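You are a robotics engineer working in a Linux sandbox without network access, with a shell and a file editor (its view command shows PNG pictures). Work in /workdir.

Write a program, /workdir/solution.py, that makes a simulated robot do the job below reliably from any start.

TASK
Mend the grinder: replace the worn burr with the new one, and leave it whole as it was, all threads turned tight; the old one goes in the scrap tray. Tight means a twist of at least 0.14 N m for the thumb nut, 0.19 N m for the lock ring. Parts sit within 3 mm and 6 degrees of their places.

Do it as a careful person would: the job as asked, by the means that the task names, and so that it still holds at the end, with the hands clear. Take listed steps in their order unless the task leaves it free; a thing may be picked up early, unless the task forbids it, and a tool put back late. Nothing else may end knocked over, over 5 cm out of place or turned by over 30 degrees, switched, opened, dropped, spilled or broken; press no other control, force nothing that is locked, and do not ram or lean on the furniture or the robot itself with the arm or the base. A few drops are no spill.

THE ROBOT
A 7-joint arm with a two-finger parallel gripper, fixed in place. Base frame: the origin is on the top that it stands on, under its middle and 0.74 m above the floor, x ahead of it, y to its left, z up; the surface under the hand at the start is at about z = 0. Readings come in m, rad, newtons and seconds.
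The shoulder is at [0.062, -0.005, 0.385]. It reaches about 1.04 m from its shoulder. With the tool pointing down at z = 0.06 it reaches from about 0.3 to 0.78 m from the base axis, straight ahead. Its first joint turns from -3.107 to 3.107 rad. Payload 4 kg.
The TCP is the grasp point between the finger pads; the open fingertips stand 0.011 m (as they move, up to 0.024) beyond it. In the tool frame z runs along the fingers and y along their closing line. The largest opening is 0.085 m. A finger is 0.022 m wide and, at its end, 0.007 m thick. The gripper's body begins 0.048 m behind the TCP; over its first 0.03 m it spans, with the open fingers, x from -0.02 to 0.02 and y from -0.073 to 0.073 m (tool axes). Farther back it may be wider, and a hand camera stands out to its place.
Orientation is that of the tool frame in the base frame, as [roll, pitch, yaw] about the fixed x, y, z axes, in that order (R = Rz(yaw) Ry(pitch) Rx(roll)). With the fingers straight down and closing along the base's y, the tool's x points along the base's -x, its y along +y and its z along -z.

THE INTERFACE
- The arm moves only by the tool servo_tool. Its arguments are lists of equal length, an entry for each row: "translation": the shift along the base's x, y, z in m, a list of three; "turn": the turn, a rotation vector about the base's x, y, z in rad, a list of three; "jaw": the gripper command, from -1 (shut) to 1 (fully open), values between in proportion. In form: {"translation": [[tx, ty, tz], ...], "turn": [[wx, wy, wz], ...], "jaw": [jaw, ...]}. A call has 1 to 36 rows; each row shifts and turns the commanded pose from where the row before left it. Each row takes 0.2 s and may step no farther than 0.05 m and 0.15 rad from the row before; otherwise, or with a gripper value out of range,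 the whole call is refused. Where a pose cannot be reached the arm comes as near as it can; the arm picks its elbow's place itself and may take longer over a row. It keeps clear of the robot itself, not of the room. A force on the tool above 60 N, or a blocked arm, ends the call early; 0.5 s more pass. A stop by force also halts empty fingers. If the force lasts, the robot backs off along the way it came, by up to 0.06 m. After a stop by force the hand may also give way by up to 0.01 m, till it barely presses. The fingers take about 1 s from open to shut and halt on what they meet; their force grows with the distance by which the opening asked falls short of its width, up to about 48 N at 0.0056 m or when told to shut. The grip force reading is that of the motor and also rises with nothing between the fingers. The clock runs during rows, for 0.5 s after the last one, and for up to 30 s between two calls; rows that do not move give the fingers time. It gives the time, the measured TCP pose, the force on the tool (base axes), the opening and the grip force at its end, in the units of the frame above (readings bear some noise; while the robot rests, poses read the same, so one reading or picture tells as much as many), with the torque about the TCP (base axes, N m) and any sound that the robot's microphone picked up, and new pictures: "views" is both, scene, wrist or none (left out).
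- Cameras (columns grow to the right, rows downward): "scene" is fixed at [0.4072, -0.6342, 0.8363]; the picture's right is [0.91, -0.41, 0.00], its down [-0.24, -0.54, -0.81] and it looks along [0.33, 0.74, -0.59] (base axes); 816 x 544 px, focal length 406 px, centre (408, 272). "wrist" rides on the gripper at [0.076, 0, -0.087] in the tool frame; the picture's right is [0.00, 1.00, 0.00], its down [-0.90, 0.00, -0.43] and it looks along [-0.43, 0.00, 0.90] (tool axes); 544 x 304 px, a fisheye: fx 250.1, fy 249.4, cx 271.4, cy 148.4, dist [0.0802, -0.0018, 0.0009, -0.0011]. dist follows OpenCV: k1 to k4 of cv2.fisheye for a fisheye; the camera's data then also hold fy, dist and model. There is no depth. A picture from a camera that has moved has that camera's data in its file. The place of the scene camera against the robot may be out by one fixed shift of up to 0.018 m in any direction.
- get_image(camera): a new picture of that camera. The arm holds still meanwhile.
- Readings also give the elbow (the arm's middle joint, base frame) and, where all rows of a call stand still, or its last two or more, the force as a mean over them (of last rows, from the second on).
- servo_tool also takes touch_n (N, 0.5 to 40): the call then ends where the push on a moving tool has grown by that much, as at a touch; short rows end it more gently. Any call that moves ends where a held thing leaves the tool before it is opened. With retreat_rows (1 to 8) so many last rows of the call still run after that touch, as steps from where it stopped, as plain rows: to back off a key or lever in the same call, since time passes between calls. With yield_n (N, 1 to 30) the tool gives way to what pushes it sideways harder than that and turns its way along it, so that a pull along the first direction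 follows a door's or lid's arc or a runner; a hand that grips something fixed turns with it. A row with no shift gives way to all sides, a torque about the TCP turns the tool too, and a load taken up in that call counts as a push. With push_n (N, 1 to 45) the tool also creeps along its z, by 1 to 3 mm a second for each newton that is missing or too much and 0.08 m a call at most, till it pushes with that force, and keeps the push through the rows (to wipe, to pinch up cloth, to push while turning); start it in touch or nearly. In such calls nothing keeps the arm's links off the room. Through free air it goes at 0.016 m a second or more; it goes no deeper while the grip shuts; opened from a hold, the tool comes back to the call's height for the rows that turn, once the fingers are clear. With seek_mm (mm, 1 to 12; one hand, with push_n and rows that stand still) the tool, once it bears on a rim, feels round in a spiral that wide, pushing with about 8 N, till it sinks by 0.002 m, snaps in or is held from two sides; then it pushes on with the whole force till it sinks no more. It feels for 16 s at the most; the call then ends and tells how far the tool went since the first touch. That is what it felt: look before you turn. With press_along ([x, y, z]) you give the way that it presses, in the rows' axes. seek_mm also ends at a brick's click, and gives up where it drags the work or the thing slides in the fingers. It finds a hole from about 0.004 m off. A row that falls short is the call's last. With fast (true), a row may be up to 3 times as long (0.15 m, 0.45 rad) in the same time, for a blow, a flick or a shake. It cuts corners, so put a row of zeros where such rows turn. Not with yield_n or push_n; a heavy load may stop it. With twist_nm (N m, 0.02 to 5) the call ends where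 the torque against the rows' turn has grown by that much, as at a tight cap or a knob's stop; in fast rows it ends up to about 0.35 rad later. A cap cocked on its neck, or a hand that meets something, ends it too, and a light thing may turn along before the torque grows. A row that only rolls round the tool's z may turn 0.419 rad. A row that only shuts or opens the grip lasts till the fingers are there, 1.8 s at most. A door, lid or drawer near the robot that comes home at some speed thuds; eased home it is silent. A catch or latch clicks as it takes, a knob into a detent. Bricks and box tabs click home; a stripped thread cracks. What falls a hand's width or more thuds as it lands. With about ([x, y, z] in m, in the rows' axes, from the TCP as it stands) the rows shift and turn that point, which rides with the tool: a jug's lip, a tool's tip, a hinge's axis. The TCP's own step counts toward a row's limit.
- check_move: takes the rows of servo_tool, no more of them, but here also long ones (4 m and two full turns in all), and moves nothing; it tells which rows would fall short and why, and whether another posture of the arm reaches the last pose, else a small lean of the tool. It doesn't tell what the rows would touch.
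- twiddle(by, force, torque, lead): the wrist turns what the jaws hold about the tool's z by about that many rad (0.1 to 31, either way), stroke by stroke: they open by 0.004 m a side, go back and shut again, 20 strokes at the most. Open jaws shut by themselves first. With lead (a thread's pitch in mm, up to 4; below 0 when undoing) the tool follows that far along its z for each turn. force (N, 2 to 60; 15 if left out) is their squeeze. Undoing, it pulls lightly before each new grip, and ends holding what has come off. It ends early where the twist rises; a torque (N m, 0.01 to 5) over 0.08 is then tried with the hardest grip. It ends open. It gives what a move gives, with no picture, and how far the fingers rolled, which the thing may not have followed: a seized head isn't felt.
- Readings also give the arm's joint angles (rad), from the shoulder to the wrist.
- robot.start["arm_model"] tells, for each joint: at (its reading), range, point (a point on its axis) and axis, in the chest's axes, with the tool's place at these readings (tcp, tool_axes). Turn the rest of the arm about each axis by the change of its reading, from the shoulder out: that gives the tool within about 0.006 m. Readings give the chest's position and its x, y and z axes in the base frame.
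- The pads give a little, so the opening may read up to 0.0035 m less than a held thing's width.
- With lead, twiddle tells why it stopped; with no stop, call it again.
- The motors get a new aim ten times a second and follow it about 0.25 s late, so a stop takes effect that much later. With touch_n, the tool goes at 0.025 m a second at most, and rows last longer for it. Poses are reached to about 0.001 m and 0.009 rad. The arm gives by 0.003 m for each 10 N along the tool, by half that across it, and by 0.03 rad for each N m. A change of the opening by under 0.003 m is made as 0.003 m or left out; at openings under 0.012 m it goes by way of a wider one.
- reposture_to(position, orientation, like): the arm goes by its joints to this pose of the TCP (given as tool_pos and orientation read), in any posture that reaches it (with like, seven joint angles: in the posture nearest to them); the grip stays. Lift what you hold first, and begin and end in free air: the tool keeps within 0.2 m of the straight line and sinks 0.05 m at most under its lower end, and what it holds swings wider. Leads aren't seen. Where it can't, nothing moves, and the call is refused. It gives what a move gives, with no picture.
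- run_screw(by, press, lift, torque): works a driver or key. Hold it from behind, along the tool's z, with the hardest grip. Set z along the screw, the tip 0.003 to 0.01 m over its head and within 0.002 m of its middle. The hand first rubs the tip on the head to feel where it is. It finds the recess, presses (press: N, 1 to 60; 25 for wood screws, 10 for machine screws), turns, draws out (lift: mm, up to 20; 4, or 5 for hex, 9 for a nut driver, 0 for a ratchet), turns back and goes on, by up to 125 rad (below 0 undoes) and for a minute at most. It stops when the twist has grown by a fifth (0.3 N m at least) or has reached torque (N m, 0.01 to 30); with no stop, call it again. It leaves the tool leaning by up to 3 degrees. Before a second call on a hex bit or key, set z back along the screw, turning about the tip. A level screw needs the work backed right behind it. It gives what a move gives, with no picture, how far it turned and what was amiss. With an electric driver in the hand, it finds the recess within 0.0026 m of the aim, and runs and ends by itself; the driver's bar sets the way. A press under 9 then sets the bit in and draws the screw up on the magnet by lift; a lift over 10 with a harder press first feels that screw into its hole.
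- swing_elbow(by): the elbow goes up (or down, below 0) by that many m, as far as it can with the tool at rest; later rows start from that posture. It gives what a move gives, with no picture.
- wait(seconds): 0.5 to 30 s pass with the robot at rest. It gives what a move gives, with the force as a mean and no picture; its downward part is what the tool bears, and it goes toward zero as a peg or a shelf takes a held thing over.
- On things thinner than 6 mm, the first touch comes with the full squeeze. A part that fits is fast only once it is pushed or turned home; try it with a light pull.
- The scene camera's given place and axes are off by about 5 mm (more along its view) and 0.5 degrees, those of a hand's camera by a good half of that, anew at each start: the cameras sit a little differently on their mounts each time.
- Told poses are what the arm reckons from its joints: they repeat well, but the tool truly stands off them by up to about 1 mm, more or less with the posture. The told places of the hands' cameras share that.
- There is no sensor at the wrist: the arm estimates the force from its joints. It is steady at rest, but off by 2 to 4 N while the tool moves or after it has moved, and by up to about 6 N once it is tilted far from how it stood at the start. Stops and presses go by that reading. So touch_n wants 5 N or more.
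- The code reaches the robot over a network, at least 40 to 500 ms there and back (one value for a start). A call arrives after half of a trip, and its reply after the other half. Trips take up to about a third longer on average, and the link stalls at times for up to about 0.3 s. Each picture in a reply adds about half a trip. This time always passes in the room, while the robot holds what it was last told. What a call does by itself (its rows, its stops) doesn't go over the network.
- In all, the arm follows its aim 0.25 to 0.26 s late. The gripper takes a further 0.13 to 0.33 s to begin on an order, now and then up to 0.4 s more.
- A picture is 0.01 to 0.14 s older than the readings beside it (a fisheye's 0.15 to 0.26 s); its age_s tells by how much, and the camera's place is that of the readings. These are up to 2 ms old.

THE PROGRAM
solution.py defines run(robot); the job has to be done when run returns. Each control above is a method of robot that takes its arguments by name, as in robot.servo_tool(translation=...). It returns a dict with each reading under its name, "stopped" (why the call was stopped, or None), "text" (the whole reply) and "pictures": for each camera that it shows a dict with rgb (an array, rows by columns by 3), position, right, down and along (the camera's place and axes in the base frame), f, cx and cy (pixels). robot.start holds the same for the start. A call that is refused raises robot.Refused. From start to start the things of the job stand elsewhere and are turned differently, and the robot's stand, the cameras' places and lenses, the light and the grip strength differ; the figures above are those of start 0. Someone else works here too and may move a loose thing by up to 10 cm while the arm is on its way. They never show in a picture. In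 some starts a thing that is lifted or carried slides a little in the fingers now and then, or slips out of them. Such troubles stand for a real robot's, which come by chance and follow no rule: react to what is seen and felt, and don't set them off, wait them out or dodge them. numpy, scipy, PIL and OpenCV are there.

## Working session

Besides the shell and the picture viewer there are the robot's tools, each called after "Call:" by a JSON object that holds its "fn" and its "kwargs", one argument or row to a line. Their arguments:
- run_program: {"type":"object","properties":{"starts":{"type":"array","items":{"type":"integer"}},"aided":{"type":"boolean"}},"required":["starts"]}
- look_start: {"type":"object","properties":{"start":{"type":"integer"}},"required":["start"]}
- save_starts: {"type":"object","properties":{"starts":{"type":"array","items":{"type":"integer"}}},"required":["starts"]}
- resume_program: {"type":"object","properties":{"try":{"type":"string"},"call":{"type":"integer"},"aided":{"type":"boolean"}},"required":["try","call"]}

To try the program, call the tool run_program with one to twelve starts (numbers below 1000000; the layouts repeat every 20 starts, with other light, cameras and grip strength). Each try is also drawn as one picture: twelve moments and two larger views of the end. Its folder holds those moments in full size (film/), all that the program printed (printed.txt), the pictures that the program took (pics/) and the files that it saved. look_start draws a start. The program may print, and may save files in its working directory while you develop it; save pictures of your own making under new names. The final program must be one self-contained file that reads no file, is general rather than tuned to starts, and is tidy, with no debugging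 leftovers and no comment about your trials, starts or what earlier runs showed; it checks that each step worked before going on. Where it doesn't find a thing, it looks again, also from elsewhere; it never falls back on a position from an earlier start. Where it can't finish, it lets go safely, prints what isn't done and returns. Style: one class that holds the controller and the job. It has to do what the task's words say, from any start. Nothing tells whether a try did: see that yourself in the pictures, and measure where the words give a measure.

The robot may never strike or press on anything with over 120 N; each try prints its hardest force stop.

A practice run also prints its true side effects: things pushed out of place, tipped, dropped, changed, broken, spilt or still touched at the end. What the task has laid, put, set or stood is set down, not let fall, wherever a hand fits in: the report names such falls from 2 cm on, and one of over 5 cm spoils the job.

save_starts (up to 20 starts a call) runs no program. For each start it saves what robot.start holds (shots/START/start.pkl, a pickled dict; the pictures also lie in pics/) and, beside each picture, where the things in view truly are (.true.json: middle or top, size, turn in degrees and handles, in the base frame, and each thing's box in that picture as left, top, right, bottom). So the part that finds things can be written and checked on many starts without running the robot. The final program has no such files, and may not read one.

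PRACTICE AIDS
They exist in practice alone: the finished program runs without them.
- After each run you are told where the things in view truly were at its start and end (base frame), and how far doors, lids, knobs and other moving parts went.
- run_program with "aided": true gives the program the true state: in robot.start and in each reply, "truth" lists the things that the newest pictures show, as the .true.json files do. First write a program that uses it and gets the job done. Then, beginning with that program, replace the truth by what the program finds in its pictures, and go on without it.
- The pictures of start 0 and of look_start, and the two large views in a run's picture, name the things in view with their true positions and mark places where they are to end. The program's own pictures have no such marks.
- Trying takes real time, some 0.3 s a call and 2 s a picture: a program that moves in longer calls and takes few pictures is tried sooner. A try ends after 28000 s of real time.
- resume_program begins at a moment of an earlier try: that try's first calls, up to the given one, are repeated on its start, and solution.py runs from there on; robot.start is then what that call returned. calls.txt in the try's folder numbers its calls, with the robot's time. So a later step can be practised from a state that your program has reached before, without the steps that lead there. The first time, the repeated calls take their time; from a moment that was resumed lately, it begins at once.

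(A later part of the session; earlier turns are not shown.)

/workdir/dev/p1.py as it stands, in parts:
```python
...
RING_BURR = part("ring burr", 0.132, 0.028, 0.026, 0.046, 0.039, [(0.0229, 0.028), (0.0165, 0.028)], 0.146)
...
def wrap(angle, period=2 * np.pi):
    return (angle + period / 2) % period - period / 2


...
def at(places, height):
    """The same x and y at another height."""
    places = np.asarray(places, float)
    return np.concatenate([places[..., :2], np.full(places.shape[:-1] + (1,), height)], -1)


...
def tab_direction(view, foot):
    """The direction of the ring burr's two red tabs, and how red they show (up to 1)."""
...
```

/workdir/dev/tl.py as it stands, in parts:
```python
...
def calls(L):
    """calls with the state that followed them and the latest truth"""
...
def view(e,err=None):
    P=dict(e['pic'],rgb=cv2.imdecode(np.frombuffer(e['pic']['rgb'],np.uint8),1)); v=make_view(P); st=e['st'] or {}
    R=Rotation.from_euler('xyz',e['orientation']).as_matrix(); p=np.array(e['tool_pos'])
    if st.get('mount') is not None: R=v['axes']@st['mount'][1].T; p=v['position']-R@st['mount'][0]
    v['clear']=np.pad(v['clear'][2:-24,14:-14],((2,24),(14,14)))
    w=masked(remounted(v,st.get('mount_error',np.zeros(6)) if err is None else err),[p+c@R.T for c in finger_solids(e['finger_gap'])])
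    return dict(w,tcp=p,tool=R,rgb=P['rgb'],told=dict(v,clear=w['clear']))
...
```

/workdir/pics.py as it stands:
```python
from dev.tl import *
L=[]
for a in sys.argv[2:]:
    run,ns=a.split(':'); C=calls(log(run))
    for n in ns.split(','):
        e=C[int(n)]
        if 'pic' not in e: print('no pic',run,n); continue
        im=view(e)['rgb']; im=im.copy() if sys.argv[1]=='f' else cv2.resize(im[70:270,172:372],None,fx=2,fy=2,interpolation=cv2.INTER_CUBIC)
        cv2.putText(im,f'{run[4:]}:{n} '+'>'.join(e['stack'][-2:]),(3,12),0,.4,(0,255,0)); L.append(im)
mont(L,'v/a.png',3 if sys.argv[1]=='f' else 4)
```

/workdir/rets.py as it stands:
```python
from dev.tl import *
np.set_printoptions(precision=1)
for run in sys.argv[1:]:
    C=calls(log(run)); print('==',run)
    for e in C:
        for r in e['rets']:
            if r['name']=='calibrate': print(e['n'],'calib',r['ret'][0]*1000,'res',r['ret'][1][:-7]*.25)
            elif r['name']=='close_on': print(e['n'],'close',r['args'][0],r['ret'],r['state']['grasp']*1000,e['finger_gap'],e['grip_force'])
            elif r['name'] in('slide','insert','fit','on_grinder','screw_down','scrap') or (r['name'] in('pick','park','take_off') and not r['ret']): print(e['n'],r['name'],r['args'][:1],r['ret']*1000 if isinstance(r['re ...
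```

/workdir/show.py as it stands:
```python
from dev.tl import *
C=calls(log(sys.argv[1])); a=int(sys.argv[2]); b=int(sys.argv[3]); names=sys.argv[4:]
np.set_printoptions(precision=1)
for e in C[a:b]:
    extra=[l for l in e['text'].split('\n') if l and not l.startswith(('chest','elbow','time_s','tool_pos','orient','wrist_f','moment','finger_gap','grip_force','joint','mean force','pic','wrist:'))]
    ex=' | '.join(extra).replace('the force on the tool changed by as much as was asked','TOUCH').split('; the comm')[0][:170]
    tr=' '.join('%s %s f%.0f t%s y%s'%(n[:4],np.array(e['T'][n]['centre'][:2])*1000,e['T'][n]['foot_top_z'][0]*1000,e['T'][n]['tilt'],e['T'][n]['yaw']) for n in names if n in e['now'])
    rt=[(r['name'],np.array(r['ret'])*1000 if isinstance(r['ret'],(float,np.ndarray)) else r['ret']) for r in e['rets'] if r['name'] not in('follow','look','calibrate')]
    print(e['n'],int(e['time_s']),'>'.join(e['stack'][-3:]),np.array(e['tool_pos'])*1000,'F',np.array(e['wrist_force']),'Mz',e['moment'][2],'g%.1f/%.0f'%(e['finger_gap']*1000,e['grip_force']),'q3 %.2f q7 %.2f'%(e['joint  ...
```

```bash
cd /workdir && cat > t2.py <<'E'
from dev.tl import *
for run in ('014_start0','014_start2','014_start7','014_start8','014_start13','014_start19'):
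    C=calls(log(run))
    T0=next(e['T'] for e in C if 'ring burr' in e['T'])
    st=C[20]['st']; y0=T0['ring burr']['yaw']
    print('==',run,'true yaw',y0,'slots err',np.degrees(wrap(st['slots']-np.radians(y0),np.pi)).round(1),{k:v.get('yaw') for k,v in T0.items()})
    n=0
    for e in C:
        for r in e['rets']:
            if r['name']=='slide' and r['held']=='ring burr':
                v=view(e); s=r['state']; foot=s['position']+s['axes']@s['grasp']; td=tab_direction(v,foot)
                y=e['T']['ring burr']['yaw']
                print(e['n'],'held yaw err',wrap(y-y0,180),'tab meas err',np.degrees(wrap(td[0]-np.radians(y),np.pi)).round(1),round(td[1],2),'tab vs heading',np.degrees(wrap(np.radians(y)-np.arctan2(s['axes'][1,0],s['axes'][0,0]),np.pi)).round(1))
E
python t2.py
```

```text
== 014_start0 true yaw 0.0 slots err 3.8 {'new burr': 11.0, 'lock ring': 0.0, 'bean hopper': 7.0, 'hopper lid': -8.0, 'scrap tray': -6.0, 'thumb nut': 0.0, 'bean feeder': 0.0, 'ring burr': 0.0, 'worn burr': 0.0}
1043 held yaw err 4.0 tab meas err 0.2 1.0 tab vs heading -0.8
1157 held yaw err 4.0 tab meas err -0.4 0.99 tab vs heading 0.2
1271 held yaw err 4.0 tab meas err -0.5 1.0 tab vs heading 0.1
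1385 held yaw err 3.0 tab meas err 0.1 1.0 tab vs heading -0.5
1499 held yaw err 3.0 tab meas err -0.1 1.0 tab vs heading -0.3
1615 held yaw err 4.0 tab meas err -0.5 0.98 tab vs heading 0.1
== 014_start2 true yaw 0.0 slots err -0.1 {'new burr': -57.0, 'lock ring': 0.0, 'bean hopper': 0.0, 'hopper lid': 15.0, 'scrap tray': 28.0, 'leaflet': -9.0, 'ring burr': 0.0}
406 held yaw err 0.0 tab meas err -0.8 1.0 tab vs heading -0.5
== 014_start7 true yaw 0.0 slots err 4.4 {'new burr': -23.0, 'lock ring': 0.0, 'bean hopper': -1.0, 'hopper lid': -4.0, 'scrap tray': -5.0, 'leaflet': 16.0, 'thumb nut': 0.0, 'bean feeder': 0.0, 'ring burr': 0.0, 'worn burr': 0.0}
414 held yaw err 5.0 tab meas err -0.3 1.0 tab vs heading -0.0
528 held yaw err 5.0 tab meas err -0.2 1.0 tab vs heading 1.0
644 held yaw err 5.0 tab meas err -0.4 1.0 tab vs heading -0.4
759 held yaw err 5.0 tab meas err -0.6 0.85 tab vs heading 0.4
873 held yaw err 5.0 tab meas err -0.4 1.0 tab vs heading 0.0
987 held yaw err 5.0 tab meas err -0.5 1.0 tab vs heading 1.2
== 014_start8 true yaw 0.0 slots err 4.3 {'new burr': 81.0, 'lock ring': 0.0, 'bean hopper': -11.0, 'hopper lid': -4.0, 'scrap tray': -20.0, 'leaflet': -9.0, 'thumb nut': 0.0, 'bean feeder': 0.0, 'ring burr': 0.0, 'worn burr': 0.0}
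397 held yaw err 5.0 tab meas err -0.2 1.0 tab vs heading -0.8
511 held yaw err 5.0 tab meas err -0.5 1.0 tab vs heading -0.4
637 held yaw err 6.0 tab meas err -0.6 1.0 tab vs heading 33.6
754 held yaw err 5.0 tab meas err -0.3 1.0 tab vs heading 1.6
869 held yaw err 5.0 tab meas err -0.6 1.0 tab vs heading 0.1
== 014_start13 true yaw 0.0 slots err 1.0 {'new burr': 80.0, 'lock ring': 0.0, 'bean hopper': 11.0, 'hopper lid': 2.0, 'scrap tray': 26.0, 'leaflet': 16.0, 'thumb nut': 0.0, 'bean feeder': 0.0, 'ring burr': 0.0, 'worn burr': 0.0}
406 held yaw err 2.0 tab meas err -0.7 1.0 tab vs heading -1.5
== 014_start19 true yaw 135.0 slots err 1.2 {'new burr': 112.0, 'lock ring': 135.0, 'bean hopper': 112.0, 'hopper lid': 118.0, 'scrap tray': 158.0, 'leaflet': 131.0, 'thumb nut': 135.0, 'bean feeder': 135.0, 'ring burr': 135.0, 'worn burr': 135.0}
422 held yaw err 1.0 tab meas err 0.3 1.0 tab vs heading -0.8
```

```bash
cd /workdir
python rets.py 014_start0 014_start2 014_start7 014_start8 014_start13 014_start19 | grep -e == -e 'close ring burr' | awk '/==/{print;c=0;next} c++<1'; python pics.py c 014_start0:98,99,1043,1050 014_start2:92,93,406,416 014_start7:94,95,414,421
```

```text
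== 014_start0
99 close ring burr True [-0.6  0.  39.6] 0.0464 46.6
== 014_start2
93 close ring burr True [-0.2  0.  39.8] 0.0461 43.0
== 014_start7
97 close ring burr True [-1.1  0.  38.9] 0.0465 36.7
== 014_start8
97 close ring burr True [ 0.8  0.  39.7] 0.0464 39.9
== 014_start13
92 close ring burr True [ 0.2  0.  38.4] 0.0459 33.8
== 014_start19
93 close ring burr True [-0.  -0.  39.9] 0.0463 35.6
no pic 014_start0 1050
no pic 014_start7 94
no pic 014_start7 421
```

View /workdir/v/a.png

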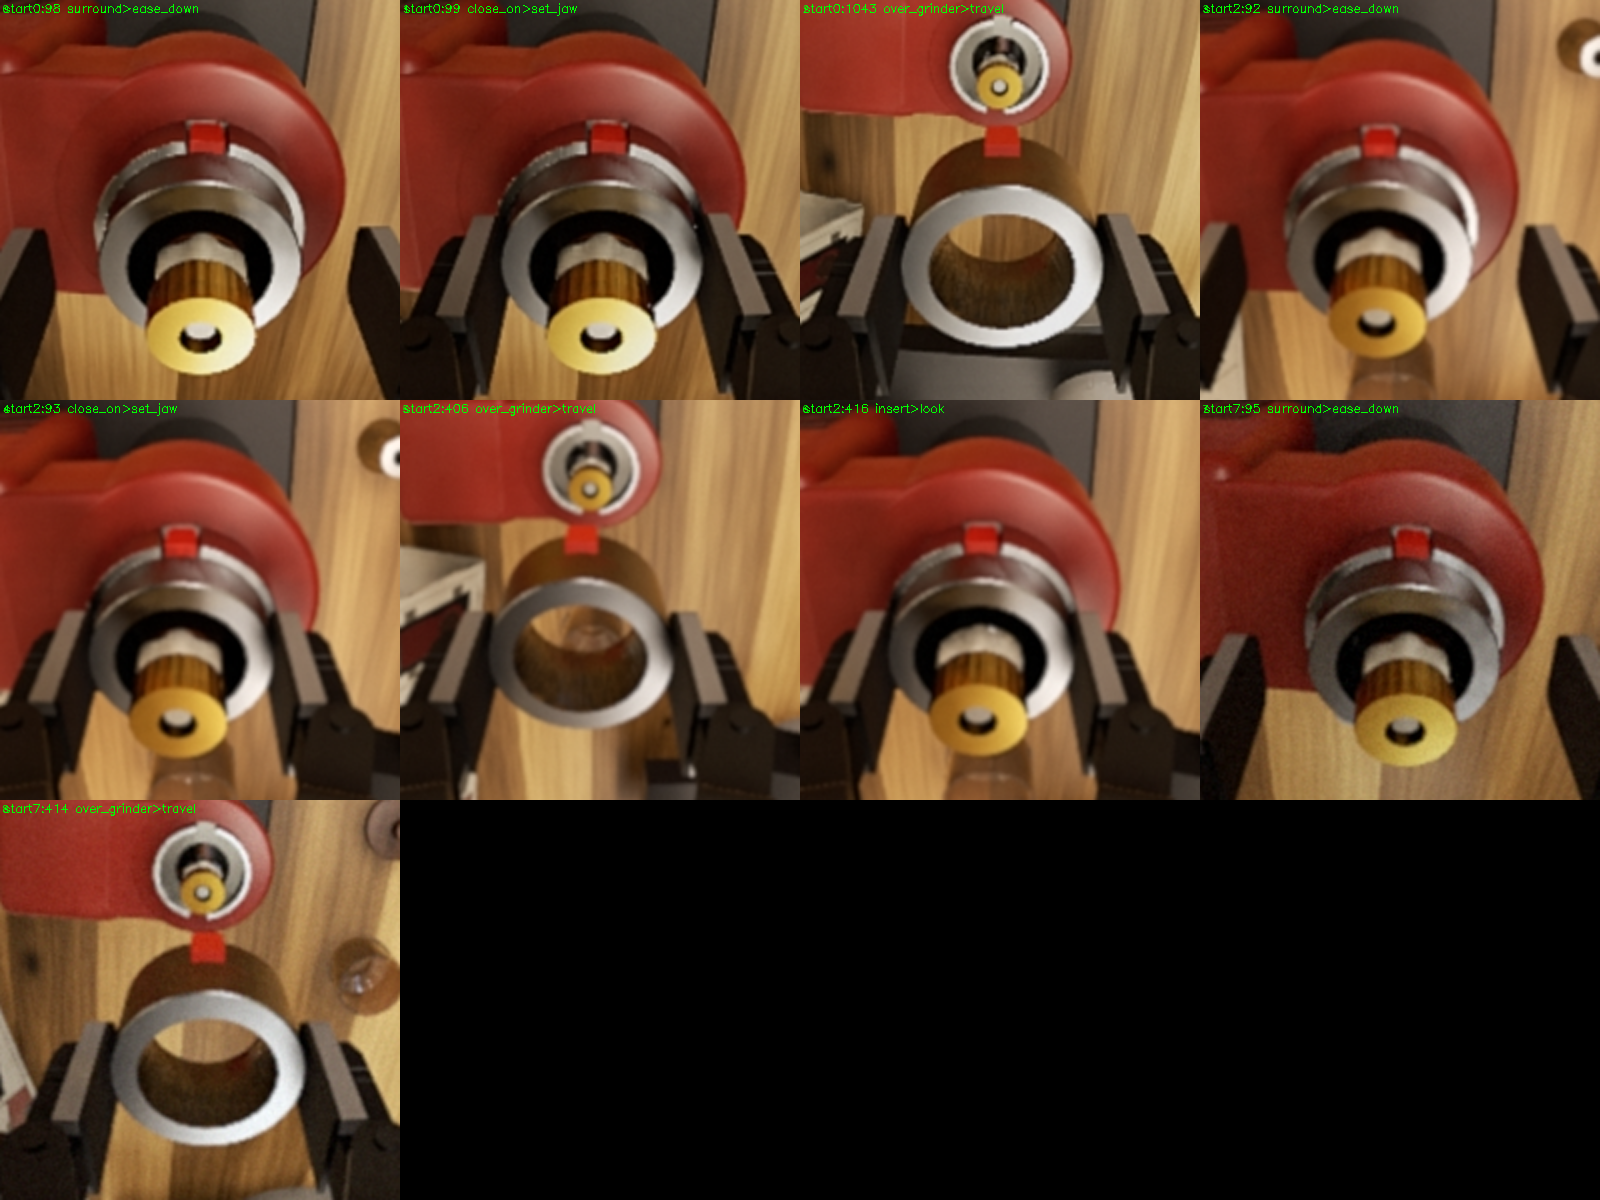

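```bash
cd /workdir && cat > t2.py <<'E'
from dev.tl import *
for run in ('013_start0','013_start2','014_start0','014_start2','014_start7','014_start8','014_start13','014_start19'):
    C=calls(log(run))
    for e in C:
        if any(r['name']=='close_on' and r['args'][0]=='ring burr' for r in e['rets']):
            y=np.radians(next(x['T'] for x in C if 'ring burr' in x['T'])['ring burr']['yaw']); out=[]
            for k in (-2,-1,0):
                f=C[e['n']+k]
                if 'pic' in f:
                    d,s=tab_direction(view(f),at(f['st']['axis'],RING_BURR.seat)); out.append((round(np.degrees(wrap(d-y,np.pi)),1),round(float(s),2)))
            print(run,out); break
E
python t2.py; python show.py 014_start7 94 112 'ring burr' | cut -c1-250;  python show.py 014_start8 606 640 'ring burr' | cut -c1-250
```

```text
013_start0 [(np.float64(0.9), 1.0), (np.float64(0.6), 1.0), (np.float64(0.5), 1.0)]
013_start2 [(np.float64(0.6), 1.0), (np.float64(0.1), 1.0), (np.float64(0.3), 1.0)]
014_start0 [(np.float64(1.1), 1.0), (np.float64(1.0), 1.0), (np.float64(1.0), 1.0)]
014_start2 [(np.float64(0.9), 1.0), (np.float64(0.8), 1.0), (np.float64(0.6), 1.0)]
014_start7 [(np.float64(0.4), 1.0), (np.float64(0.1), 1.0), (np.float64(0.2), 1.0)]
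014_start8 [(np.float64(0.6), 1.0), (np.float64(0.9), 1.0), (np.float64(1.0), 1.0)]
014_start13 [(np.float64(0.2), 1.0), (np.float64(-0.2), 1.0), (np.float64(-0.4), 1.0)]
014_start19 [(np.float64(-1.3), 1.0), (np.float64(-0.8), 1.0), (np.float64(-0.9), 1.0)]
94 209 take_off>surround>ease_down [540.  169.7 195.6] F [ 0.3 -1.   1.8] Mz 0.09 g72.5/0 q3 0.15 q7 -0.16   
95 211 take_off>surround>ease_down [540.2 169.2 173.8] F [-1.1  0.1  1.7] Mz 0.17 g72.5/0 q3 0.15 q7 -0.15 ring [540. 170.] f132 t0 y0.0  
96 213 take_off>surround>ease_down [540.6 170.5 170.7] F [-1.  -0.6  2. ] Mz 0.15 g72.5/0 q3 0.15 q7 -0.15 ring [540. 170.] f132 t0 y0.0  
97 216 take_off>close_on>set_jaw [540.7 170.4 170.8] F [-1.  -0.6  2.5] Mz 0.16 g46.5/37 q3 0.15 q7 -0.15 ring [540. 170.] f132 t0 y0.0  close_on=True
98 218 remove>take_off>shift [540.2 169.9 196.6] F [-0.2 -1.2 -1.7] Mz 0.02 g46.5/37 q3 0.15 q7 -0.16 ring [539. 170.] f158 t0 y0.0  take_off=True
99 219 park>travel>rise [540.6 169.7 280.8] F [-0.7  0.2  1.1] Mz 0.01 g8.7/1 q3 0.16 q7 -0.18 ring [540. 170.] f132 t0 y-1.0 stopped in row 4: the held thing left the tool park=False
100 220 over_grinder>travel>rise [540.  170.1 330.5] F [-1.  -0.5  0.7] Mz 0.05 g44.4/0 q3 0.17 q7 -0.20 ring [540. 170.] f132 t0 y-1.0  
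101 221 on_grinder>over_grinder>travel [540.6 169.7 329.7] F [-0.6 -0.9  1.3] Mz 0.06 g85.1/0 q3 0.17 q7 -0.20 ring [540. 170.] f132 t0 y-1.0  
102 223 deliver>retrieve>on_grinder [540.3 168.9 224.9] F [-0.8  0.3  1.4] Mz 0.06 g85.1/0 q3 0.27 q7 -0.63 ring [540. 170.] f132 t0 y-1.0  
103 225 deliver>retrieve>on_grinder [540.2 169.2 224.7] F [-0.9 -0.7 -0.5] Mz 0.14 g85.1/0 q3 -0.16 q7 0.70 ring [540. 170.] f132 t0 y-1.0  on_grinder=[539.9 170.6 132. ]
104 228 over_grinder>travel>rise [540.4 169.9 330.1] F [-0.7  0.7  0. ] Mz 0.06 g72.5/0 q3 -0.18 q7 0.72 ring [540. 170.] f132 t0 y-1.0  
105 230 surround>over_grinder>travel [540.6 169.3 329.2] F [-0.7  0.2  0.5] Mz -0.03 g72.5/0 q3 0.07 q7 -0.23 ring [540. 170.] f132 t0 y-1.0  
106 232 take_off>surround>ease_down [540.7 170.3 196.4] F [-0.8 -0.5  0.9] Mz 0.08 g72.5/0 q3 0.08 q7 -0.20 ring [540. 170.] f132 t0 y-1.0  
107 234 take_off>surround>ease_down [540.6 170.1 173.8] F [-0.2 -1.1  1.8] Mz 0.2 g72.5/0 q3 0.07 q7 -0.20 ring [540. 170.] f132 t0 y-1.0  
108 236 take_off>surround>ease_down [540.3 170.2 171.1] F [-0.1 -0.9  2. ] Mz 0.21 g72.5/0 q3 0.07 q7 -0.20 ring [540. 170.] f132 t0 y-1.0  
109 238 take_off>close_on>set_jaw [540.4 170.  171.2] F [ 0.1 -0.7  1.8] Mz 0.22 g46.7/37 q3 0.07 q7 -0.20 ring [540. 170.] f132 t0 y-1.0  close_on=True
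110 240 retrieve>take_off>shift [540.5 170.1 197.9] F [-0.5 -0.2 -2. ] Mz 0.03 g46.7/36 q3 0.08 q7 -0.21 ring [540. 170.] f158 t1 y-1.0  take_off=True retrieve=True
111 242 park>travel>rise [540.2 169.9 330.8] F [-0.4 -0.2 -1.5] Mz -0.02 g46.7/36 q3 0.09 q7 -0.22 ring [540. 170.] f291 t1 y-1.0  
606 1251 insert>lower>shift [488.7 118.2 182.7] F [ 0.7 -0.2 -0.9] Mz 0.08 g46.1/41 q3 0.18 q7 -0.02 ring [490. 119.] f145 t0 y5.0 stopped in row 6: TOUCH 
607 1252 fit>insert>look [488.8 118.3 182.6] F [ 0.7 -0.3 -0.3] Mz 0.11 g46.1/40 q3 0.18 q7 -0.02 ring [490. 119.] f145 t0 y5.0  
608 1254 fit>insert>shift [488.3 118.1 191.8] F [ 0.3 -0.8 -2.7] Mz -0.02 g46.1/40 q3 0.18 q7 -0.03 ring [489. 119.] f154 t0 y5.0  insert=False fit=False
609 1256 park>travel>rise [488.5 118.3 330.3] F [ 0.9 -0.8 -2.3] Mz 0.03 g46.1/40 q3 0.21 q7 -0.08 ring [490. 119.] f293 t0 y5.0  
610 1259 deliver>park>travel [581.1 355.2 330. ] F [ 0.6 -0.3 -0.8] Mz -0.01 g46.1/41 q3 0.06 q7 0.03 ring [582. 356.] f292 t0 y34.0  
611 1260 _run_code>deliver>park [581.3 355.2 330.7] F [-0.1 -0.1 -2.3] Mz 0.08 g46.1/41 q3 0.06 q7 0.03 ring [582. 356.] f293 t1 y34.0  
612 1263 park>set_down>shift [579.1 354.   56.4] F [ 0.  -0.7 -1.9] Mz 0.1 g46.1/40 q3 0.07 q7 0.05 ring [579. 355.] f18 t1 y34.0  
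613 1266 set_down>lower>shift [579.2 354.1  37.8] F [ 1.1 -0.7 -0.7] Mz 0.13 g46.1/41 q3 0.07 q7 0.05 ring [579. 355.] f0 t0 y35.0 stopped in row 12: TOUCH 
614 1268 set_down>release>set_jaw [579.3 354.1  37.8] F [ 1.1 -0.6  1.2] Mz 0.14 g73.0/0 q3 0.07 q7 0.05 ring [579. 355.] f0 t0 y35.0  
615 1269 set_down>release>shift [578.6 354.4  67.6] F [ 0.2 -1.3 -0.3] Mz 0.01 g73.0/0 q3 0.07 q7 0.05 ring [579. 355.] f0 t0 y35.0  set_down=True park=True
616 1272 search>travel>rise [578.9 353.3 329.6] F [-0.1 -0.3  0.1] Mz 0.07 g85.1/0 q3 0.06 q7 0.03 ring [579. 355.] f0 t0 y35.0  
617 1272 pick>search>travel [579.8 355.1 329.7] F [-1.3 -0.5  1.3] Mz 0.05 g85.1/0 q3 0.06 q7 0.03 ring [579. 355.] f0 t0 y35.0  
618 1275 pick>search>travel [580.1 354.9 169.3] F [ 0.1 -0.1  0.1] Mz 0.09 g85.1/0 q3 0.05 q7 0.03 ring [579. 355.] f0 t0 y35.0  spot=[578.2 353.8   0. ] search=[578.2 353.8   0. ]
619 1277 deliver>retrieve>pick [578.  354.   67.9] F [ 0.4 -1.   0.2] Mz 0.14 g72.3/0 q3 0.07 q7 0.05 ring [579. 355.] f0 t0 y35.0  spot=[578.6 353.7   0. ]
620 1279 deliver>retrieve>pick [578.9 354.4  38.1] F [ 0.7 -1.8  0.3] Mz 0.14 g72.3/0 q3 0.07 q7 0.05 ring [579. 355.] f0 t0 y35.0  spot=[578.9 353.3   0. ]
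621 1282 pick>close_on>set_jaw [579.  354.5  38.3] F [ 1.  -1.6  0.4] Mz 0.17 g46.1/40 q3 0.07 q7 0.05 ring [579. 356.] f0 t0 y35.0  close_on=True
622 1283 retrieve>pick>shift [578.8 354.4  68.5] F [ 0.6 -0.7 -2.5] Mz 0.01 g46.1/40 q3 0.07 q7 0.05 ring [579. 355.] f30 t0 y35.0  pick=True retrieve=True
623 1284 deliver>fit>look [578.9 354.5  68.4] F [ 0.6 -0.6 -2.5] Mz 0.01 g46.1/40 q3 0.07 q7 0.05 ring [579. 355.] f30 t0 y35.0  
624 1286 over_grinder>travel>rise [578.4 354.4 181.2] F [-0.1 -1.6 -0.6] Mz 0.08 g31.4/1 q3 0.07 q7 0.04 ring [589. 331.] f0 t0 y34.0 stopped in row 4: the held thing left the tool fit=False
625 1287 search>travel>rise [578.2 353.7 330.6] F [ 1.8 -1.2  0. ] Mz 0.08 g83.8/0 q3 0.07 q7 0.03 ring [589. 331.] f0 t0 y34.0  
626 1288 pick>search>travel [578.  354.4 329.6] F [ 0.9 -1.2  0.3] Mz 0.06 g85.1/0 q3 0.07 q7 0.02 ring [589. 331.] f0 t0 y34.0  
627 1291 pick>search>travel [578.4 355.1 169.5] F [ 1.1 -1.4  0.9] Mz 0.09 g85.1/0 q3 0.05 q7 0.03 ring [589. 331.] f0 t0 y34.0  spot=[591.3 337.1   0. ] search=[591.3 337.1   0. ]
628 1293 pick>travel>rise [578.2 355.  330.4] F [ 0.9 -0.3 -0.2] Mz 0.1 g72.3/0 q3 0.05 q7 0.02 ring [589. 331.] f0 t0 y34.0  
629 1294 retrieve>pick>travel [591.2 338.1 330.1] F [ 0.3  0.2 -0.1] Mz 0.06 g72.3/0 q3 0.16 q7 -0.50 ring [589. 331.] f0 t0 y34.0  
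630 1296 retrieve>pick>travel [591.3 338.  169.9] F [ 0.  -0.6  0.2] Mz 0.09 g72.3/0 q3 0.17 q7 -0.47 ring [589. 331.] f0 t0 y34.0  
631 1298 deliver>retrieve>pick [591.1 337.6  68.7] F [ 1.  -0.4 -0.4] Mz 0.08 g72.3/0 q3 0.15 q7 -0.46 ring [589. 331.] f0 t0 y34.0  spot=[588.9 329.5   0. ]
632 1301 deliver>retrieve>pick [588.5 330.1  38.8] F [0.2 0.  0.6] Mz 0.12 g72.3/0 q3 0.14 q7 -0.45 ring [589. 331.] f0 t0 y34.0  spot=[588.7 329.5   0. ]
633 1303 pick>close_on>set_jaw [588.7 330.3  39.1] F [ 0.4 -0.2  0.4] Mz 0.08 g46.7/40 q3 0.14 q7 -0.45 ring [589. 331.] f0 t0 y34.0  close_on=True
634 1305 retrieve>pick>shift [588.9 330.   68.7] F [ 0.6 -0.8 -1.9] Mz 0.07 g46.7/40 q3 0.15 q7 -0.45 ring [589. 331.] f30 t0 y34.0  pick=True retrieve=True
635 1306 deliver>fit>look [588.9 330.1  68.4] F [ 0.6 -0.7 -1.7] Mz 0.06 g46.7/40 q3 0.15 q7 -0.45 ring [589. 331.] f30 t0 y34.0  
636 1308 over_grinder>travel>rise [588.5 329.3 329.2] F [ 0.  -0.5 -2.7] Mz 0.12 g46.7/40 q3 0.17 q7 -0.49 ring [589. 330.] f291 t0 y34.0  
637 1312 fit>over_grinder>travel [488.9 119.4 329.9] F [-0.6 -0.4 -0.7] Mz 0.02 g46.7/40 q3 0.33 q7 -0.62 ring [490. 120.] f291 t0 y6.0  slide=[-0.2 -0.2  0. ]
638 1314 fit>insert>ease_down [488.6 119.6 198.1] F [ 0.3 -0.3 -1.3] Mz 0.03 g46.7/40 q3 0.27 q7 -0.55 ring [490. 120.] f159 t0 y6.0  
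639 1316 fit>insert>ease_down [489.4 119.6 193.5] F [ 0.7 -0.6  0.7] Mz -0.01 g46.7/40 q3 0.27 q7 -0.55 ring [490. 120.] f155 t0 y6.0  
```

```bash
cd /workdir
cat > solution.py <<'E'
import numpy as np
def run(robot):
    p=np.array(robot.start['tool_pos']); s=1
    for roll in (0,0.03):
        for d in (0.03,0.06,0.09,0.12,0.14,0.26):
            s=-s
            o=robot.servo_tool(translation=[[0,0,s*d/1000]]*36,turn=[[0,0,s*roll]]*36,jaw=[1]*36)
            q=np.array(o['tool_pos']); print(roll,d,round(d*36,2),((q-p)*1000*s).round(1)); p=q
    for d in (0.03,0.06,0.14):
        s=-s
        o=robot.servo_tool(translation=[[s*0.001,0,s*d/1000]]*36,turn=[[0,0,0]]*36,jaw=[1]*36)
        q=np.array(o['tool_pos']); print('x',d,round(d*36,2),((q-p)*1000*s).round(1)); p=q
    for d in (0.03,0.14,0.26):
        s=-s
        o=robot.servo_tool(translation=[[0,0,s*d/1000]]*36,turn=[[0,0,s*.03]]*36,jaw=[1]*36,twist_nm=1.0)
        q=np.array(o['tool_pos']); print('tw',d,round(d*36,2),((q-p)*1000*s).round(1)); p=q
    raise SystemExit
E
```

```text
(no output)
```

Call:
{"fn": "run_program", "kwargs": {
  "starts": [0],
  "aided": true
}}

```text
start 0: the program ran to its end; ended at 144 s after 18 calls; force stops 0; side effects: none; picture: runs/015_start0/film.png
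truly, at the start (base frame, m): new burr middle [0.38, -0.059, 0.013], turned 11.0 degrees; lock ring middle [0.39, 0.12, 0.153], turned 0.0 degrees; bean hopper middle [0.39, 0.12, 0.192], turned 0.0 degrees; hopper lid middle [0.39, 0.12, 0.23], turned 0.0 degrees; scrap tray top [0.679, 0.204, 0.004], turned -6.0 degrees
truly, at the end (base frame, m): new burr middle [0.38, -0.059, 0.013], turned 11.0 degrees; lock ring middle [0.39, 0.12, 0.153], turned 0.0 degrees; bean hopper middle [0.39, 0.12, 0.192], turned 0.0 degrees; hopper lid middle [0.39, 0.12, 0.23], turned 0.0 degrees; scrap tray top [0.679, 0.204, 0.004], turned -6.0 degrees
0 0.03 1.08 [-0.  -0.   0.1]
0 0.06 2.16 [0. 0. 4.]
0 0.09 3.24 [-0.  -0.   4.1]
0 0.12 4.32 [0.  0.1 4. ]
0 0.14 5.04 [ 0.1 -0.   3.8]
0 0.26 9.36 [ 0.2 -0.4 10.5]
0.03 0.03 1.08 [4.3 2.7 4.6]
0.03 0.06 2.16 [-0.1 -0.2  3.7]
0.03 0.09 3.24 [-0.1  0.3  3.7]
0.03 0.12 4.32 [0.1 0.7 3.6]
0.03 0.14 5.04 [ 0.1 -0.   3.7]
0.03 0.26 9.36 [-0.1 -0.8 11. ]
x 0.03 1.08 [35.7 -0.6  0.5]
x 0.06 2.16 [35.4 -0.1  4.2]
x 0.14 5.04 [35.3  0.2  3.6]
tw 0.03 1.08 [-0.4  0.4  0.2]
tw 0.14 5.04 [-0.2 -0.2  3.5]
tw 0.26 9.36 [-0.3 -0.4 10.4]
```

```bash
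cd /workdir; cat > t3.py <<'E'
from dev.tl import *
for run in sys.argv[1:]:
    C=calls(log(run)); print('==',run)
    for e in C:
        for r in e['rets']:
            if r['name']=='screw_down':
                nm=r['args'][0]
                S=[f for f in C[max(0,e['n']-32):e['n']+1] if 'twist_nm' in f['args'] or f['name']=='twiddle'][-5:]
                print(nm,r['ret'])
                for f in S:
                    p=C[f['n']-1]; T=f['T'].get(nm); 
                    print('  ',f['n'],'z%.1f'%(f['tool_pos'][2]*1000),'yaw',p['T'][nm]['yaw'],'->',T['yaw'],'f',T['foot_top_z'][0],'feeder',f['T']['bean feeder']['yaw'],'rolled %.0f'%np.degrees(wrap(f['orientation'][2]-p['orientation'][2])),'Mz',p['moment'][2],f['moment'][2],C[f['n']+1]['moment'][2],'grip',f['grip_force'],f['finger_gap'],(f['stopped'] or '')[:60])
E
python t3.py 014_start2 014_start7 014_start8 014_start13 014_start19
```

```text
== 014_start2
thumb nut True
   374 z201.7 yaw 50.0 -> -88.0 f 0.17 feeder 0.0 rolled -138 Mz 0.06 0.02 0.03 grip 43.8 0.0216 
   379 z202.1 yaw -88.0 -> 134.0 f 0.169 feeder 0.0 rolled -138 Mz 0.13 0.02 0.07 grip 43.5 0.022 
   384 z202.2 yaw 134.0 -> 50.0 f 0.169 feeder 0.0 rolled -85 Mz 0.09 -0.21 -0.07 grip 43.1 0.0212 stopped in row 12: the torque grew by the amount asked; the 
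   389 z195.6 yaw 50.0 -> 49.0 f 0.169 feeder 0.0 rolled -0 Mz -0.06 -0.02 0.04 grip 43.4 0.0216 stopped in row 2: the torque grew by the amount asked; the c
   394 z195.4 yaw 49.0 -> 48.0 f 0.169 feeder 0.0 rolled -0 Mz 0.11 -0.03 0.02 grip 43.5 0.0216 stopped in row 2: the torque grew by the amount asked; the c
lock ring True
   452 z176.1 yaw 52.0 -> -85.0 f 0.136 feeder 0.0 rolled -138 Mz 0.1 0.09 0.09 grip 16.5 0.059 
   457 z175.6 yaw -85.0 -> 137.0 f 0.135 feeder 0.0 rolled -138 Mz 0.05 0.02 0.07 grip 21.4 0.0598 
   462 z176.6 yaw 137.0 -> 115.0 f 0.135 feeder 0.0 rolled -22 Mz -0.05 -0.11 0.12 grip 20.8 0.0598 stopped in row 4: the torque grew by the amount asked; the c
   467 z172.3 yaw 115.0 -> 105.0 f 0.135 feeder 0.0 rolled -23 Mz 0.07 -0.17 0.05 grip 20.4 0.0598 stopped in row 5: the torque grew by the amount asked; the c
   472 z172.0 yaw 105.0 -> 104.0 f 0.135 feeder 0.0 rolled -4 Mz 0.0 -0.11 0.03 grip 18.2 0.059 stopped in row 2: the torque grew by the amount asked; the c
== 014_start7
thumb nut True
   382 z198.8 yaw 153.0 -> 15.0 f 0.17 feeder 1.0 rolled -138 Mz 0.05 0.07 0.06 grip 37.4 0.0216 
   387 z198.5 yaw 15.0 -> -122.0 f 0.17 feeder 1.0 rolled -137 Mz 0.08 0.05 0.1 grip 36.5 0.0221 
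   392 z198.6 yaw -122.0 -> 101.0 f 0.169 feeder 1.0 rolled -137 Mz 0.1 0.0 0.06 grip 36.7 0.0212 
   397 z199.2 yaw 101.0 -> 62.0 f 0.169 feeder 1.0 rolled -43 Mz 0.01 0.02 0.09 grip 36.4 0.0221 stopped in row 8: the torque grew by the amount asked; the c
   402 z195.0 yaw 62.0 -> 52.0 f 0.169 feeder 1.0 rolled -6 Mz 0.02 -0.02 0.12 grip 36.6 0.0212 stopped in row 3: the torque grew by the amount asked; the c
== 014_start8
thumb nut True
   365 z201.1 yaw -166.0 -> 57.0 f 0.17 feeder 4.0 rolled -137 Mz -0.01 -0.06 0.02 grip 40.8 0.0221 
   370 z201.1 yaw 57.0 -> -80.0 f 0.17 feeder 4.0 rolled -137 Mz -0.02 -0.03 0.03 grip 40.9 0.0218 
   375 z200.9 yaw -80.0 -> 142.0 f 0.169 feeder 4.0 rolled -138 Mz 0.0 -0.01 0.04 grip 40.3 0.0221 
   380 z201.9 yaw 142.0 -> 50.0 f 0.169 feeder 4.0 rolled -94 Mz 0.15 -0.17 0.04 grip 40.8 0.0211 stopped in row 14: the torque grew by the amount asked; the 
   385 z195.3 yaw 51.0 -> 50.0 f 0.169 feeder 4.0 rolled -4 Mz -0.05 -0.18 -0.06 grip 40.7 0.0211 stopped in row 2: the torque grew by the amount asked; the c
== 014_start13
thumb nut True
   374 z202.0 yaw -172.0 -> 50.0 f 0.17 feeder 0.0 rolled -137 Mz 0.12 -0.01 0.02 grip 34.8 0.0211 
   379 z201.6 yaw 50.0 -> -88.0 f 0.17 feeder 0.0 rolled -138 Mz 0.08 0.03 0.14 grip 34.6 0.022 
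   384 z202.0 yaw -87.0 -> 136.0 f 0.169 feeder 0.0 rolled -137 Mz 0.0 0.09 0.04 grip 35.2 0.0217 
   389 z202.1 yaw 136.0 -> 59.0 f 0.169 feeder 0.0 rolled -84 Mz 0.08 0.0 0.02 grip 34.5 0.022 stopped in row 13: the torque grew by the amount asked; the 
   394 z195.1 yaw 59.0 -> 52.0 f 0.169 feeder 0.0 rolled -14 Mz 0.11 -0.15 0.06 grip 34.6 0.0211 stopped in row 4: the torque grew by the amount asked; the c
lock ring True
   447 z174.7 yaw -173.0 -> 49.0 f 0.137 feeder 0.0 rolled -138 Mz 0.17 0.3 0.08 grip 20.2 0.0589 
   452 z174.8 yaw 49.0 -> -89.0 f 0.136 feeder 0.0 rolled -138 Mz 0.09 0.15 -0.02 grip 20.3 0.0595 
   457 z174.9 yaw -89.0 -> 133.0 f 0.135 feeder 0.0 rolled -138 Mz 0.07 0.15 0.09 grip 20.5 0.0595 
   462 z175.4 yaw 133.0 -> 106.0 f 0.135 feeder 0.0 rolled -28 Mz 0.05 -0.23 -0.02 grip 20.5 0.0592 stopped in row 5: the torque grew by the amount asked; the c
   467 z172.2 yaw 106.0 -> 106.0 f 0.135 feeder 0.0 rolled -10 Mz 0.11 -0.21 0.08 grip 19.3 0.0589 stopped in row 3: the torque grew by the amount asked; the c
== 014_start19
thumb nut True
   390 z196.3 yaw -102.0 -> 121.0 f 0.17 feeder 136.0 rolled -137 Mz 0.0 0.01 0.03 grip 37.3 0.0216 
   395 z196.4 yaw 121.0 -> -17.0 f 0.17 feeder 136.0 rolled -138 Mz 0.12 0.0 -0.01 grip 36.9 0.0216 
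   400 z196.1 yaw -17.0 -> -154.0 f 0.169 feeder 136.0 rolled -137 Mz 0.03 -0.15 -0.14 grip 36.2 0.022 
   405 z196.8 yaw -154.0 -> -175.0 f 0.169 feeder 136.0 rolled -21 Mz 0.01 -0.1 -0.01 grip 36.6 0.0216 stopped in row 5: the torque grew by the amount asked; the c
   410 z194.8 yaw -175.0 -> -175.0 f 0.169 feeder 136.0 rolled -2 Mz -0.14 -0.18 0.0 grip 36.7 0.022 stopped in row 2: the torque grew by the amount asked; the c
lock ring True
   468 z173.1 yaw -91.0 -> 131.0 f 0.137 feeder 136.0 rolled -138 Mz -0.13 0.01 -0.17 grip 17.7 0.0596 
   473 z173.1 yaw 132.0 -> -6.0 f 0.136 feeder 136.0 rolled -138 Mz -0.04 -0.07 -0.06 grip 17.1 0.0592 
   478 z173.4 yaw -6.0 -> -143.0 f 0.135 feeder 136.0 rolled -137 Mz 0.0 -0.14 -0.14 grip 17.0 0.0592 
   483 z174.2 yaw -143.0 -> -160.0 f 0.135 feeder 136.0 rolled -30 Mz -0.05 -0.34 -0.07 grip 17.3 0.0596 stopped in row 5: the torque grew by the amount asked; the c
   488 z172.2 yaw -160.0 -> -155.0 f 0.135 feeder 136.0 rolled -5 Mz -0.17 0.02 0.06 grip 16.6 0.0592 stopped in row 3: the torque grew by the amount asked; the c
```

```bash
cd /workdir
cat > solution.py <<'E'
import numpy as np
def run(robot):
    ring=robot.start['finger_gap']>.04
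    name,w,sq,z=('lock ring',.0588,.0555,.172) if ring else ('thumb nut',.0215,0,.195)
    J=lambda g: 2*g/.085-1
    def go(turn,g,n=1,dz=0,tag=''):
        o=robot.servo_tool(translation=[[0,0,dz/n]]*n,turn=[[0,0,turn/n]]*n,jaw=[J(g)]*n)
        t=[t for t in o['truth'] if t['name']==name]
        print(tag,'hand %.1f'%np.degrees(o['orientation'][2]),'part',t[0]['yaw'] if t else None,'Mz',o['moment'][2],'grip',o['grip_force'],o.get('sound') or '')
        return o
    o=go(0,w+.011); go(0,w+.011,dz=z-o['tool_pos'][2]); go(0,sq)
    if not ring: go(-1.0,sq,8)
    for k in range(16): go(-.04,sq)
    go(0,sq,5,tag='wait'); go(0,w+.011,tag='open'); go(0,sq,tag='shut')
    for k in range(4): go(-.03,sq)
    go(0,w+.011,tag='open'); go(0,sq,tag='shut')
    for k in range(10): go(.04,sq,tag='back')
    go(0,w+.011,tag='open')
    o=robot.twiddle(by=.8,force=20,torque=.3 if ring else .22,lead=2 if ring else 1.25); print(o['text'][-420:],[t['yaw'] for t in o['truth'] if t['name']==name])
    raise SystemExit
E
```

```text
(no output)
```

Call:
{"fn": "resume_program", "kwargs": {
  "try": "runs/014_start13",
  "call": 388,
  "aided": true
}}

```text
start 13: the program ran to its end; ended at 930 s after 41 calls; force stops 0; side effects: none; picture: runs/016_start13/film.png
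truly, at the start (base frame, m): new burr middle [0.26, 0.122, 0.013], turned 80.0 degrees; lock ring middle [0.39, 0.17, 0.153], turned 0.0 degrees; bean hopper middle [0.39, 0.17, 0.192], turned 0.0 degrees; hopper lid middle [0.39, 0.17, 0.23], turned 0.0 degrees; scrap tray top [0.564, 0.23, 0.004], turned 26.0 degrees; leaflet middle [0.023, 0.411, 0.133], turned 16.0 degrees
truly, at the end (base frame, m): new burr middle [0.39, 0.17, 0.147], turned -167.0 degrees; bean feeder middle [0.39, 0.17, 0.165], turned -1.0 degrees; thumb nut middle [0.39, 0.17, 0.175], turned 54.0 degrees; ring burr middle [0.389, 0.418, 0.014], turned 51.0 degrees; lock ring middle [0.549, 0.357, 0.018], turned 43.0 degrees; bean hopper middle [0.589, 0.11, 0.03], turned 11.0 degrees; hopper lid middle [0.51, 0.03, 0.014], turned 2.0 degrees; worn burr middle [0.563, 0.234, 0.017], turned 24.0 degrees; scrap tray top [0.564, 0.23, 0.004], turned 26.0 degrees; scrap tray middle [0.564, 0.23, 0.013], turned 26.0 degrees; leaflet middle [0.023, 0.411, 0.133], turned 16.0 degrees
 hand 95.7 part None Mz 0.05 grip 0.0 
 hand 95.7 part None Mz 0.12 grip 0.1 
 hand 95.7 part None Mz 0.1 grip 35.0 
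 hand 38.1 part None Mz 0.13 grip 35.1 
 hand 35.9 part None Mz 0.06 grip 34.9 
 hand 33.8 part None Mz 0.12 grip 34.9 
 hand 31.6 part None Mz 0.07 grip 34.9 
 hand 29.5 part None Mz 0.06 grip 34.5 
 hand 26.9 part None Mz 0.12 grip 34.8 
 hand 24.8 part None Mz 0.12 grip 34.6 
 hand 22.6 part None Mz 0.25 grip 34.7 
 hand 20.1 part None Mz 0.11 grip 34.7 
 hand 17.9 part None Mz 0.26 grip 34.7 
 hand 16.0 part None Mz 0.26 grip 35.0 
 hand 13.9 part None Mz 0.32 grip 34.5 
 hand 11.2 part None Mz 0.18 grip 34.6 
 hand 9.1 part None Mz 0.18 grip 34.7 
 hand 6.8 part None Mz 0.19 grip 35.2 
 hand 4.5 part None Mz 0.22 grip 34.4 
 hand 1.9 part None Mz 0.22 grip 35.0 
wait hand 1.8 part None Mz 0.21 grip 34.8 
open hand 1.7 part None Mz 0.12 grip 0.1 
shut hand 1.8 part None Mz 0.11 grip 34.8 
 hand 0.4 part None Mz 0.27 grip 34.8 
 hand -1.3 part None Mz 0.26 grip 34.3 
 hand -3.2 part None Mz 0.23 grip 34.8 
 hand -4.5 part None Mz 0.28 grip 35.0 
open hand -5.1 part None Mz 0.13 grip 0.1 
shut hand -5.1 part None Mz 0.26 grip 34.9 
back hand -3.3 part None Mz -0.13 grip 34.4 
back hand -0.9 part None Mz -0.09 grip 34.9 
back hand 1.6 part None Mz -0.02 grip 34.8 
back hand 4.3 part None Mz 0.04 grip 35.3 
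back hand 6.4 part None Mz 0.0 grip 34.7 
back hand 8.5 part None Mz 0.03 grip 34.4 
back hand 10.9 part None Mz 0.07 grip 34.7 
back hand 13.3 part None Mz 0.02 grip 34.6 
back hand 15.6 part None Mz 0.1 grip 35.3 
back hand 17.7 part None Mz 0.11 grip 34.9 
open hand 17.7 part None Mz 0.17 grip 0.0 

wrist_force: [-1.3, -1.5, 0.7]
mean force: [-1.34, -1.37, 0.48]
moment: [0.25, -0.21, 0.17]
finger_gap: 0.0325
grip_force: 0.1
joint angles: [0.583, 0.464, 0.145, 2.066, -0.11, 0.614, -0.457]
elbow: [0.2209, 0.1002, 0.7611]
chest position: [-0.0001, 0.0, 0.385]
chest axes: [[1.0, 0.0, 0.0], [0.0, 1.0, 0.0], [0.0, 0.0, 1.0]]
fingers rolled: 0.332
strokes: 2
stopped: the twist at the wrist rose to the torque asked for []
```

```bash
cd /workdir
cat > solution.py <<'E'
import numpy as np
def run(robot):
    ring=robot.start['finger_gap']>.04
    name,w,sq,z=('lock ring',.0588,0,.172) if ring else ('thumb nut',.0215,0,.195)
    J=lambda g: 2*g/.085-1
    def go(turn,g,n=1,dz=0,**k):
        o=robot.servo_tool(translation=[[0,0,dz/n]]*n,turn=[[0,0,turn/n]]*n,jaw=[J(g)]*n,**k)
        o['y']=[t['yaw'] for t in o['truth'] if t['name'] in(name,'bean feeder')]
        return o
    def cyc(turn,n=1,tag=''):
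        s=go(0,sq); a=go(turn,sq,n); b=go(0,w+.011)
        print(tag,turn,'part',a['y'],b['y'],'rise %.2f drop %.2f'%(a['moment'][2]-s['moment'][2],a['moment'][2]-b['moment'][2]),a['finger_gap'],a.get('sound') or '')
    o=go(0,w+.011); go(0,w+.011,dz=z-o['tool_pos'][2],views='wrist')
    if not ring: cyc(-.9,8)
    for k in range(22): cyc(-.04)
    for k in range(4): go(.6,w+.011,4); cyc(-.6,12,'slip')
    for k in range(3): go(.6,w+.011,4); cyc(-.6,3,'fast')
    go(0,w+.011,dz=-.007)
    for k in range(4): go(.6,w+.011,4); cyc(-.6,12,'deep')
    for k in range(8): cyc(.04,1,'back')
    raise SystemExit
E
```

```text
(no output)
```

Call:
{"fn": "resume_program", "kwargs": {
  "try": "runs/014_start2",
  "call": 383,
  "aided": true
}}

```text
start 2: the program ran to its end; ended at 967 s after 140 calls; force stops 0; side effects: none; picture: runs/017_start2/film.png
truly, at the start (base frame, m): new burr middle [0.46, 0.164, 0.013], turned -57.0 degrees; lock ring middle [0.44, 0.27, 0.153], turned 0.0 degrees; bean hopper middle [0.44, 0.27, 0.192], turned 0.0 degrees; hopper lid middle [0.44, 0.27, 0.23], turned 0.0 degrees; scrap tray top [0.604, 0.43, 0.004], turned 28.0 degrees; leaflet middle [0.12, 0.496, 0.133], turned -9.0 degrees
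truly, at the end (base frame, m): new burr middle [0.44, 0.27, 0.147], turned -81.0 degrees; bean feeder middle [0.44, 0.27, 0.165], turned -11.0 degrees; thumb nut middle [0.44, 0.27, 0.175], turned 39.0 degrees; ring burr middle [0.379, 0.089, 0.014], turned 16.0 degrees; lock ring middle [0.627, 0.269, 0.018], turned 26.0 degrees; bean hopper middle [0.251, 0.27, 0.03], turned 44.0 degrees; hopper lid middle [0.572, 0.136, 0.014], turned 15.0 degrees; worn burr middle [0.604, 0.434, 0.017], turned 38.0 degrees; scrap tray top [0.604, 0.43, 0.004], turned 28.0 degrees; scrap tray middle [0.604, 0.43, 0.013], turned 28.0 degrees; leaflet middle [0.12, 0.496, 0.133], turned -9.0 degrees
0, 71.0] rise -0.08 drop 0.00 0.0212 
 -0.04 part [0.0, 69.0] [0.0, 69.0] rise 0.03 drop 0.01 0.0212 
 -0.04 part [0.0, 67.0] [0.0, 67.0] rise 0.08 drop 0.03 0.0212 
 -0.04 part [0.0, 64.0] [0.0, 64.0] rise -0.02 drop 0.00 0.0212 
 -0.04 part [0.0, 62.0] [0.0, 62.0] rise -0.02 drop -0.01 0.0212 
 -0.04 part [0.0, 60.0] [0.0, 60.0] rise 0.05 drop 0.03 0.0212 
 -0.04 part [0.0, 57.0] [0.0, 57.0] rise 0.03 drop 0.14 0.0212 
 -0.04 part [0.0, 56.0] [0.0, 55.0] rise 0.22 drop 0.19 0.0212 
 -0.04 part [-1.0, 54.0] [-1.0, 54.0] rise 0.09 drop 0.12 0.0212 
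 -0.04 part [-1.0, 52.0] [-1.0, 52.0] rise 0.38 drop 0.25 0.0212 
 -0.04 part [-1.0, 51.0] [-2.0, 51.0] rise 0.18 drop 0.28 0.0212 
 -0.04 part [-2.0, 50.0] [-2.0, 50.0] rise 0.24 drop 0.32 0.0216 
 -0.04 part [-2.0, 49.0] [-3.0, 49.0] rise 0.29 drop 0.33 0.0216 
 -0.04 part [-3.0, 48.0] [-3.0, 48.0] rise 0.30 drop 0.38 0.0216 
 -0.04 part [-3.0, 47.0] [-4.0, 47.0] rise 0.36 drop 0.32 0.0216 
 -0.04 part [-4.0, 47.0] [-4.0, 47.0] rise 0.26 drop 0.33 0.022 
 -0.04 part [-4.0, 46.0] [-4.0, 46.0] rise 0.14 drop 0.28 0.022 
 -0.04 part [-4.0, 46.0] [-5.0, 46.0] rise 0.08 drop 0.20 0.022 
slip -0.6 part [-6.0, 45.0] [-6.0, 44.0] rise 0.08 drop 0.19 0.022 
slip -0.6 part [-7.0, 43.0] [-7.0, 43.0] rise 0.19 drop 0.30 0.022 
slip -0.6 part [-8.0, 42.0] [-8.0, 42.0] rise 0.24 drop 0.25 0.022 
slip -0.6 part [-9.0, 41.0] [-9.0, 41.0] rise 0.18 drop 0.25 0.0216 
fast -0.6 part [-10.0, 40.0] [-10.0, 40.0] rise 0.09 drop 0.19 0.0216 
fast -0.6 part [-10.0, 39.0] [-10.0, 39.0] rise 0.18 drop 0.13 0.0216 
fast -0.6 part [-11.0, 39.0] [-11.0, 39.0] rise 0.25 drop 0.33 0.0216 
deep -0.6 part [-11.0, 38.0] [-11.0, 38.0] rise 0.25 drop 0.33 0.0216 
deep -0.6 part [-11.0, 38.0] [-11.0, 38.0] rise 0.31 drop 0.21 0.0216 
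deep -0.6 part [-11.0, 38.0] [-11.0, 38.0] rise 0.25 drop 0.31 0.0216 
deep -0.6 part [-11.0, 38.0] [-11.0, 38.0] rise 0.45 drop 0.27 0.0216 
back 0.04 part [-11.0, 38.0] [-11.0, 38.0] rise -0.26 drop -0.13 0.0212 
back 0.04 part [-11.0, 38.0] [-11.0, 38.0] rise -0.15 drop -0.13 0.0212 
back 0.04 part [-11.0, 38.0] [-11.0, 38.0] rise -0.55 drop -0.24 0.0212 
back 0.04 part [-11.0, 38.0] [-11.0, 38.0] rise -0.36 drop -0.30 0.0212 
back 0.04 part [-11.0, 38.0] [-11.0, 38.0] rise -0.38 drop -0.33 0.0216 
back 0.04 part [-11.0, 39.0] [-11.0, 39.0] rise -0.14 drop -0.32 0.0216 
back 0.04 part [-11.0, 39.0] [-11.0, 39.0] rise -0.28 drop -0.33 0.0216 
back 0.04 part [-11.0, 39.0] [-11.0, 39.0] rise -0.31 drop -0.30 0.0216
```

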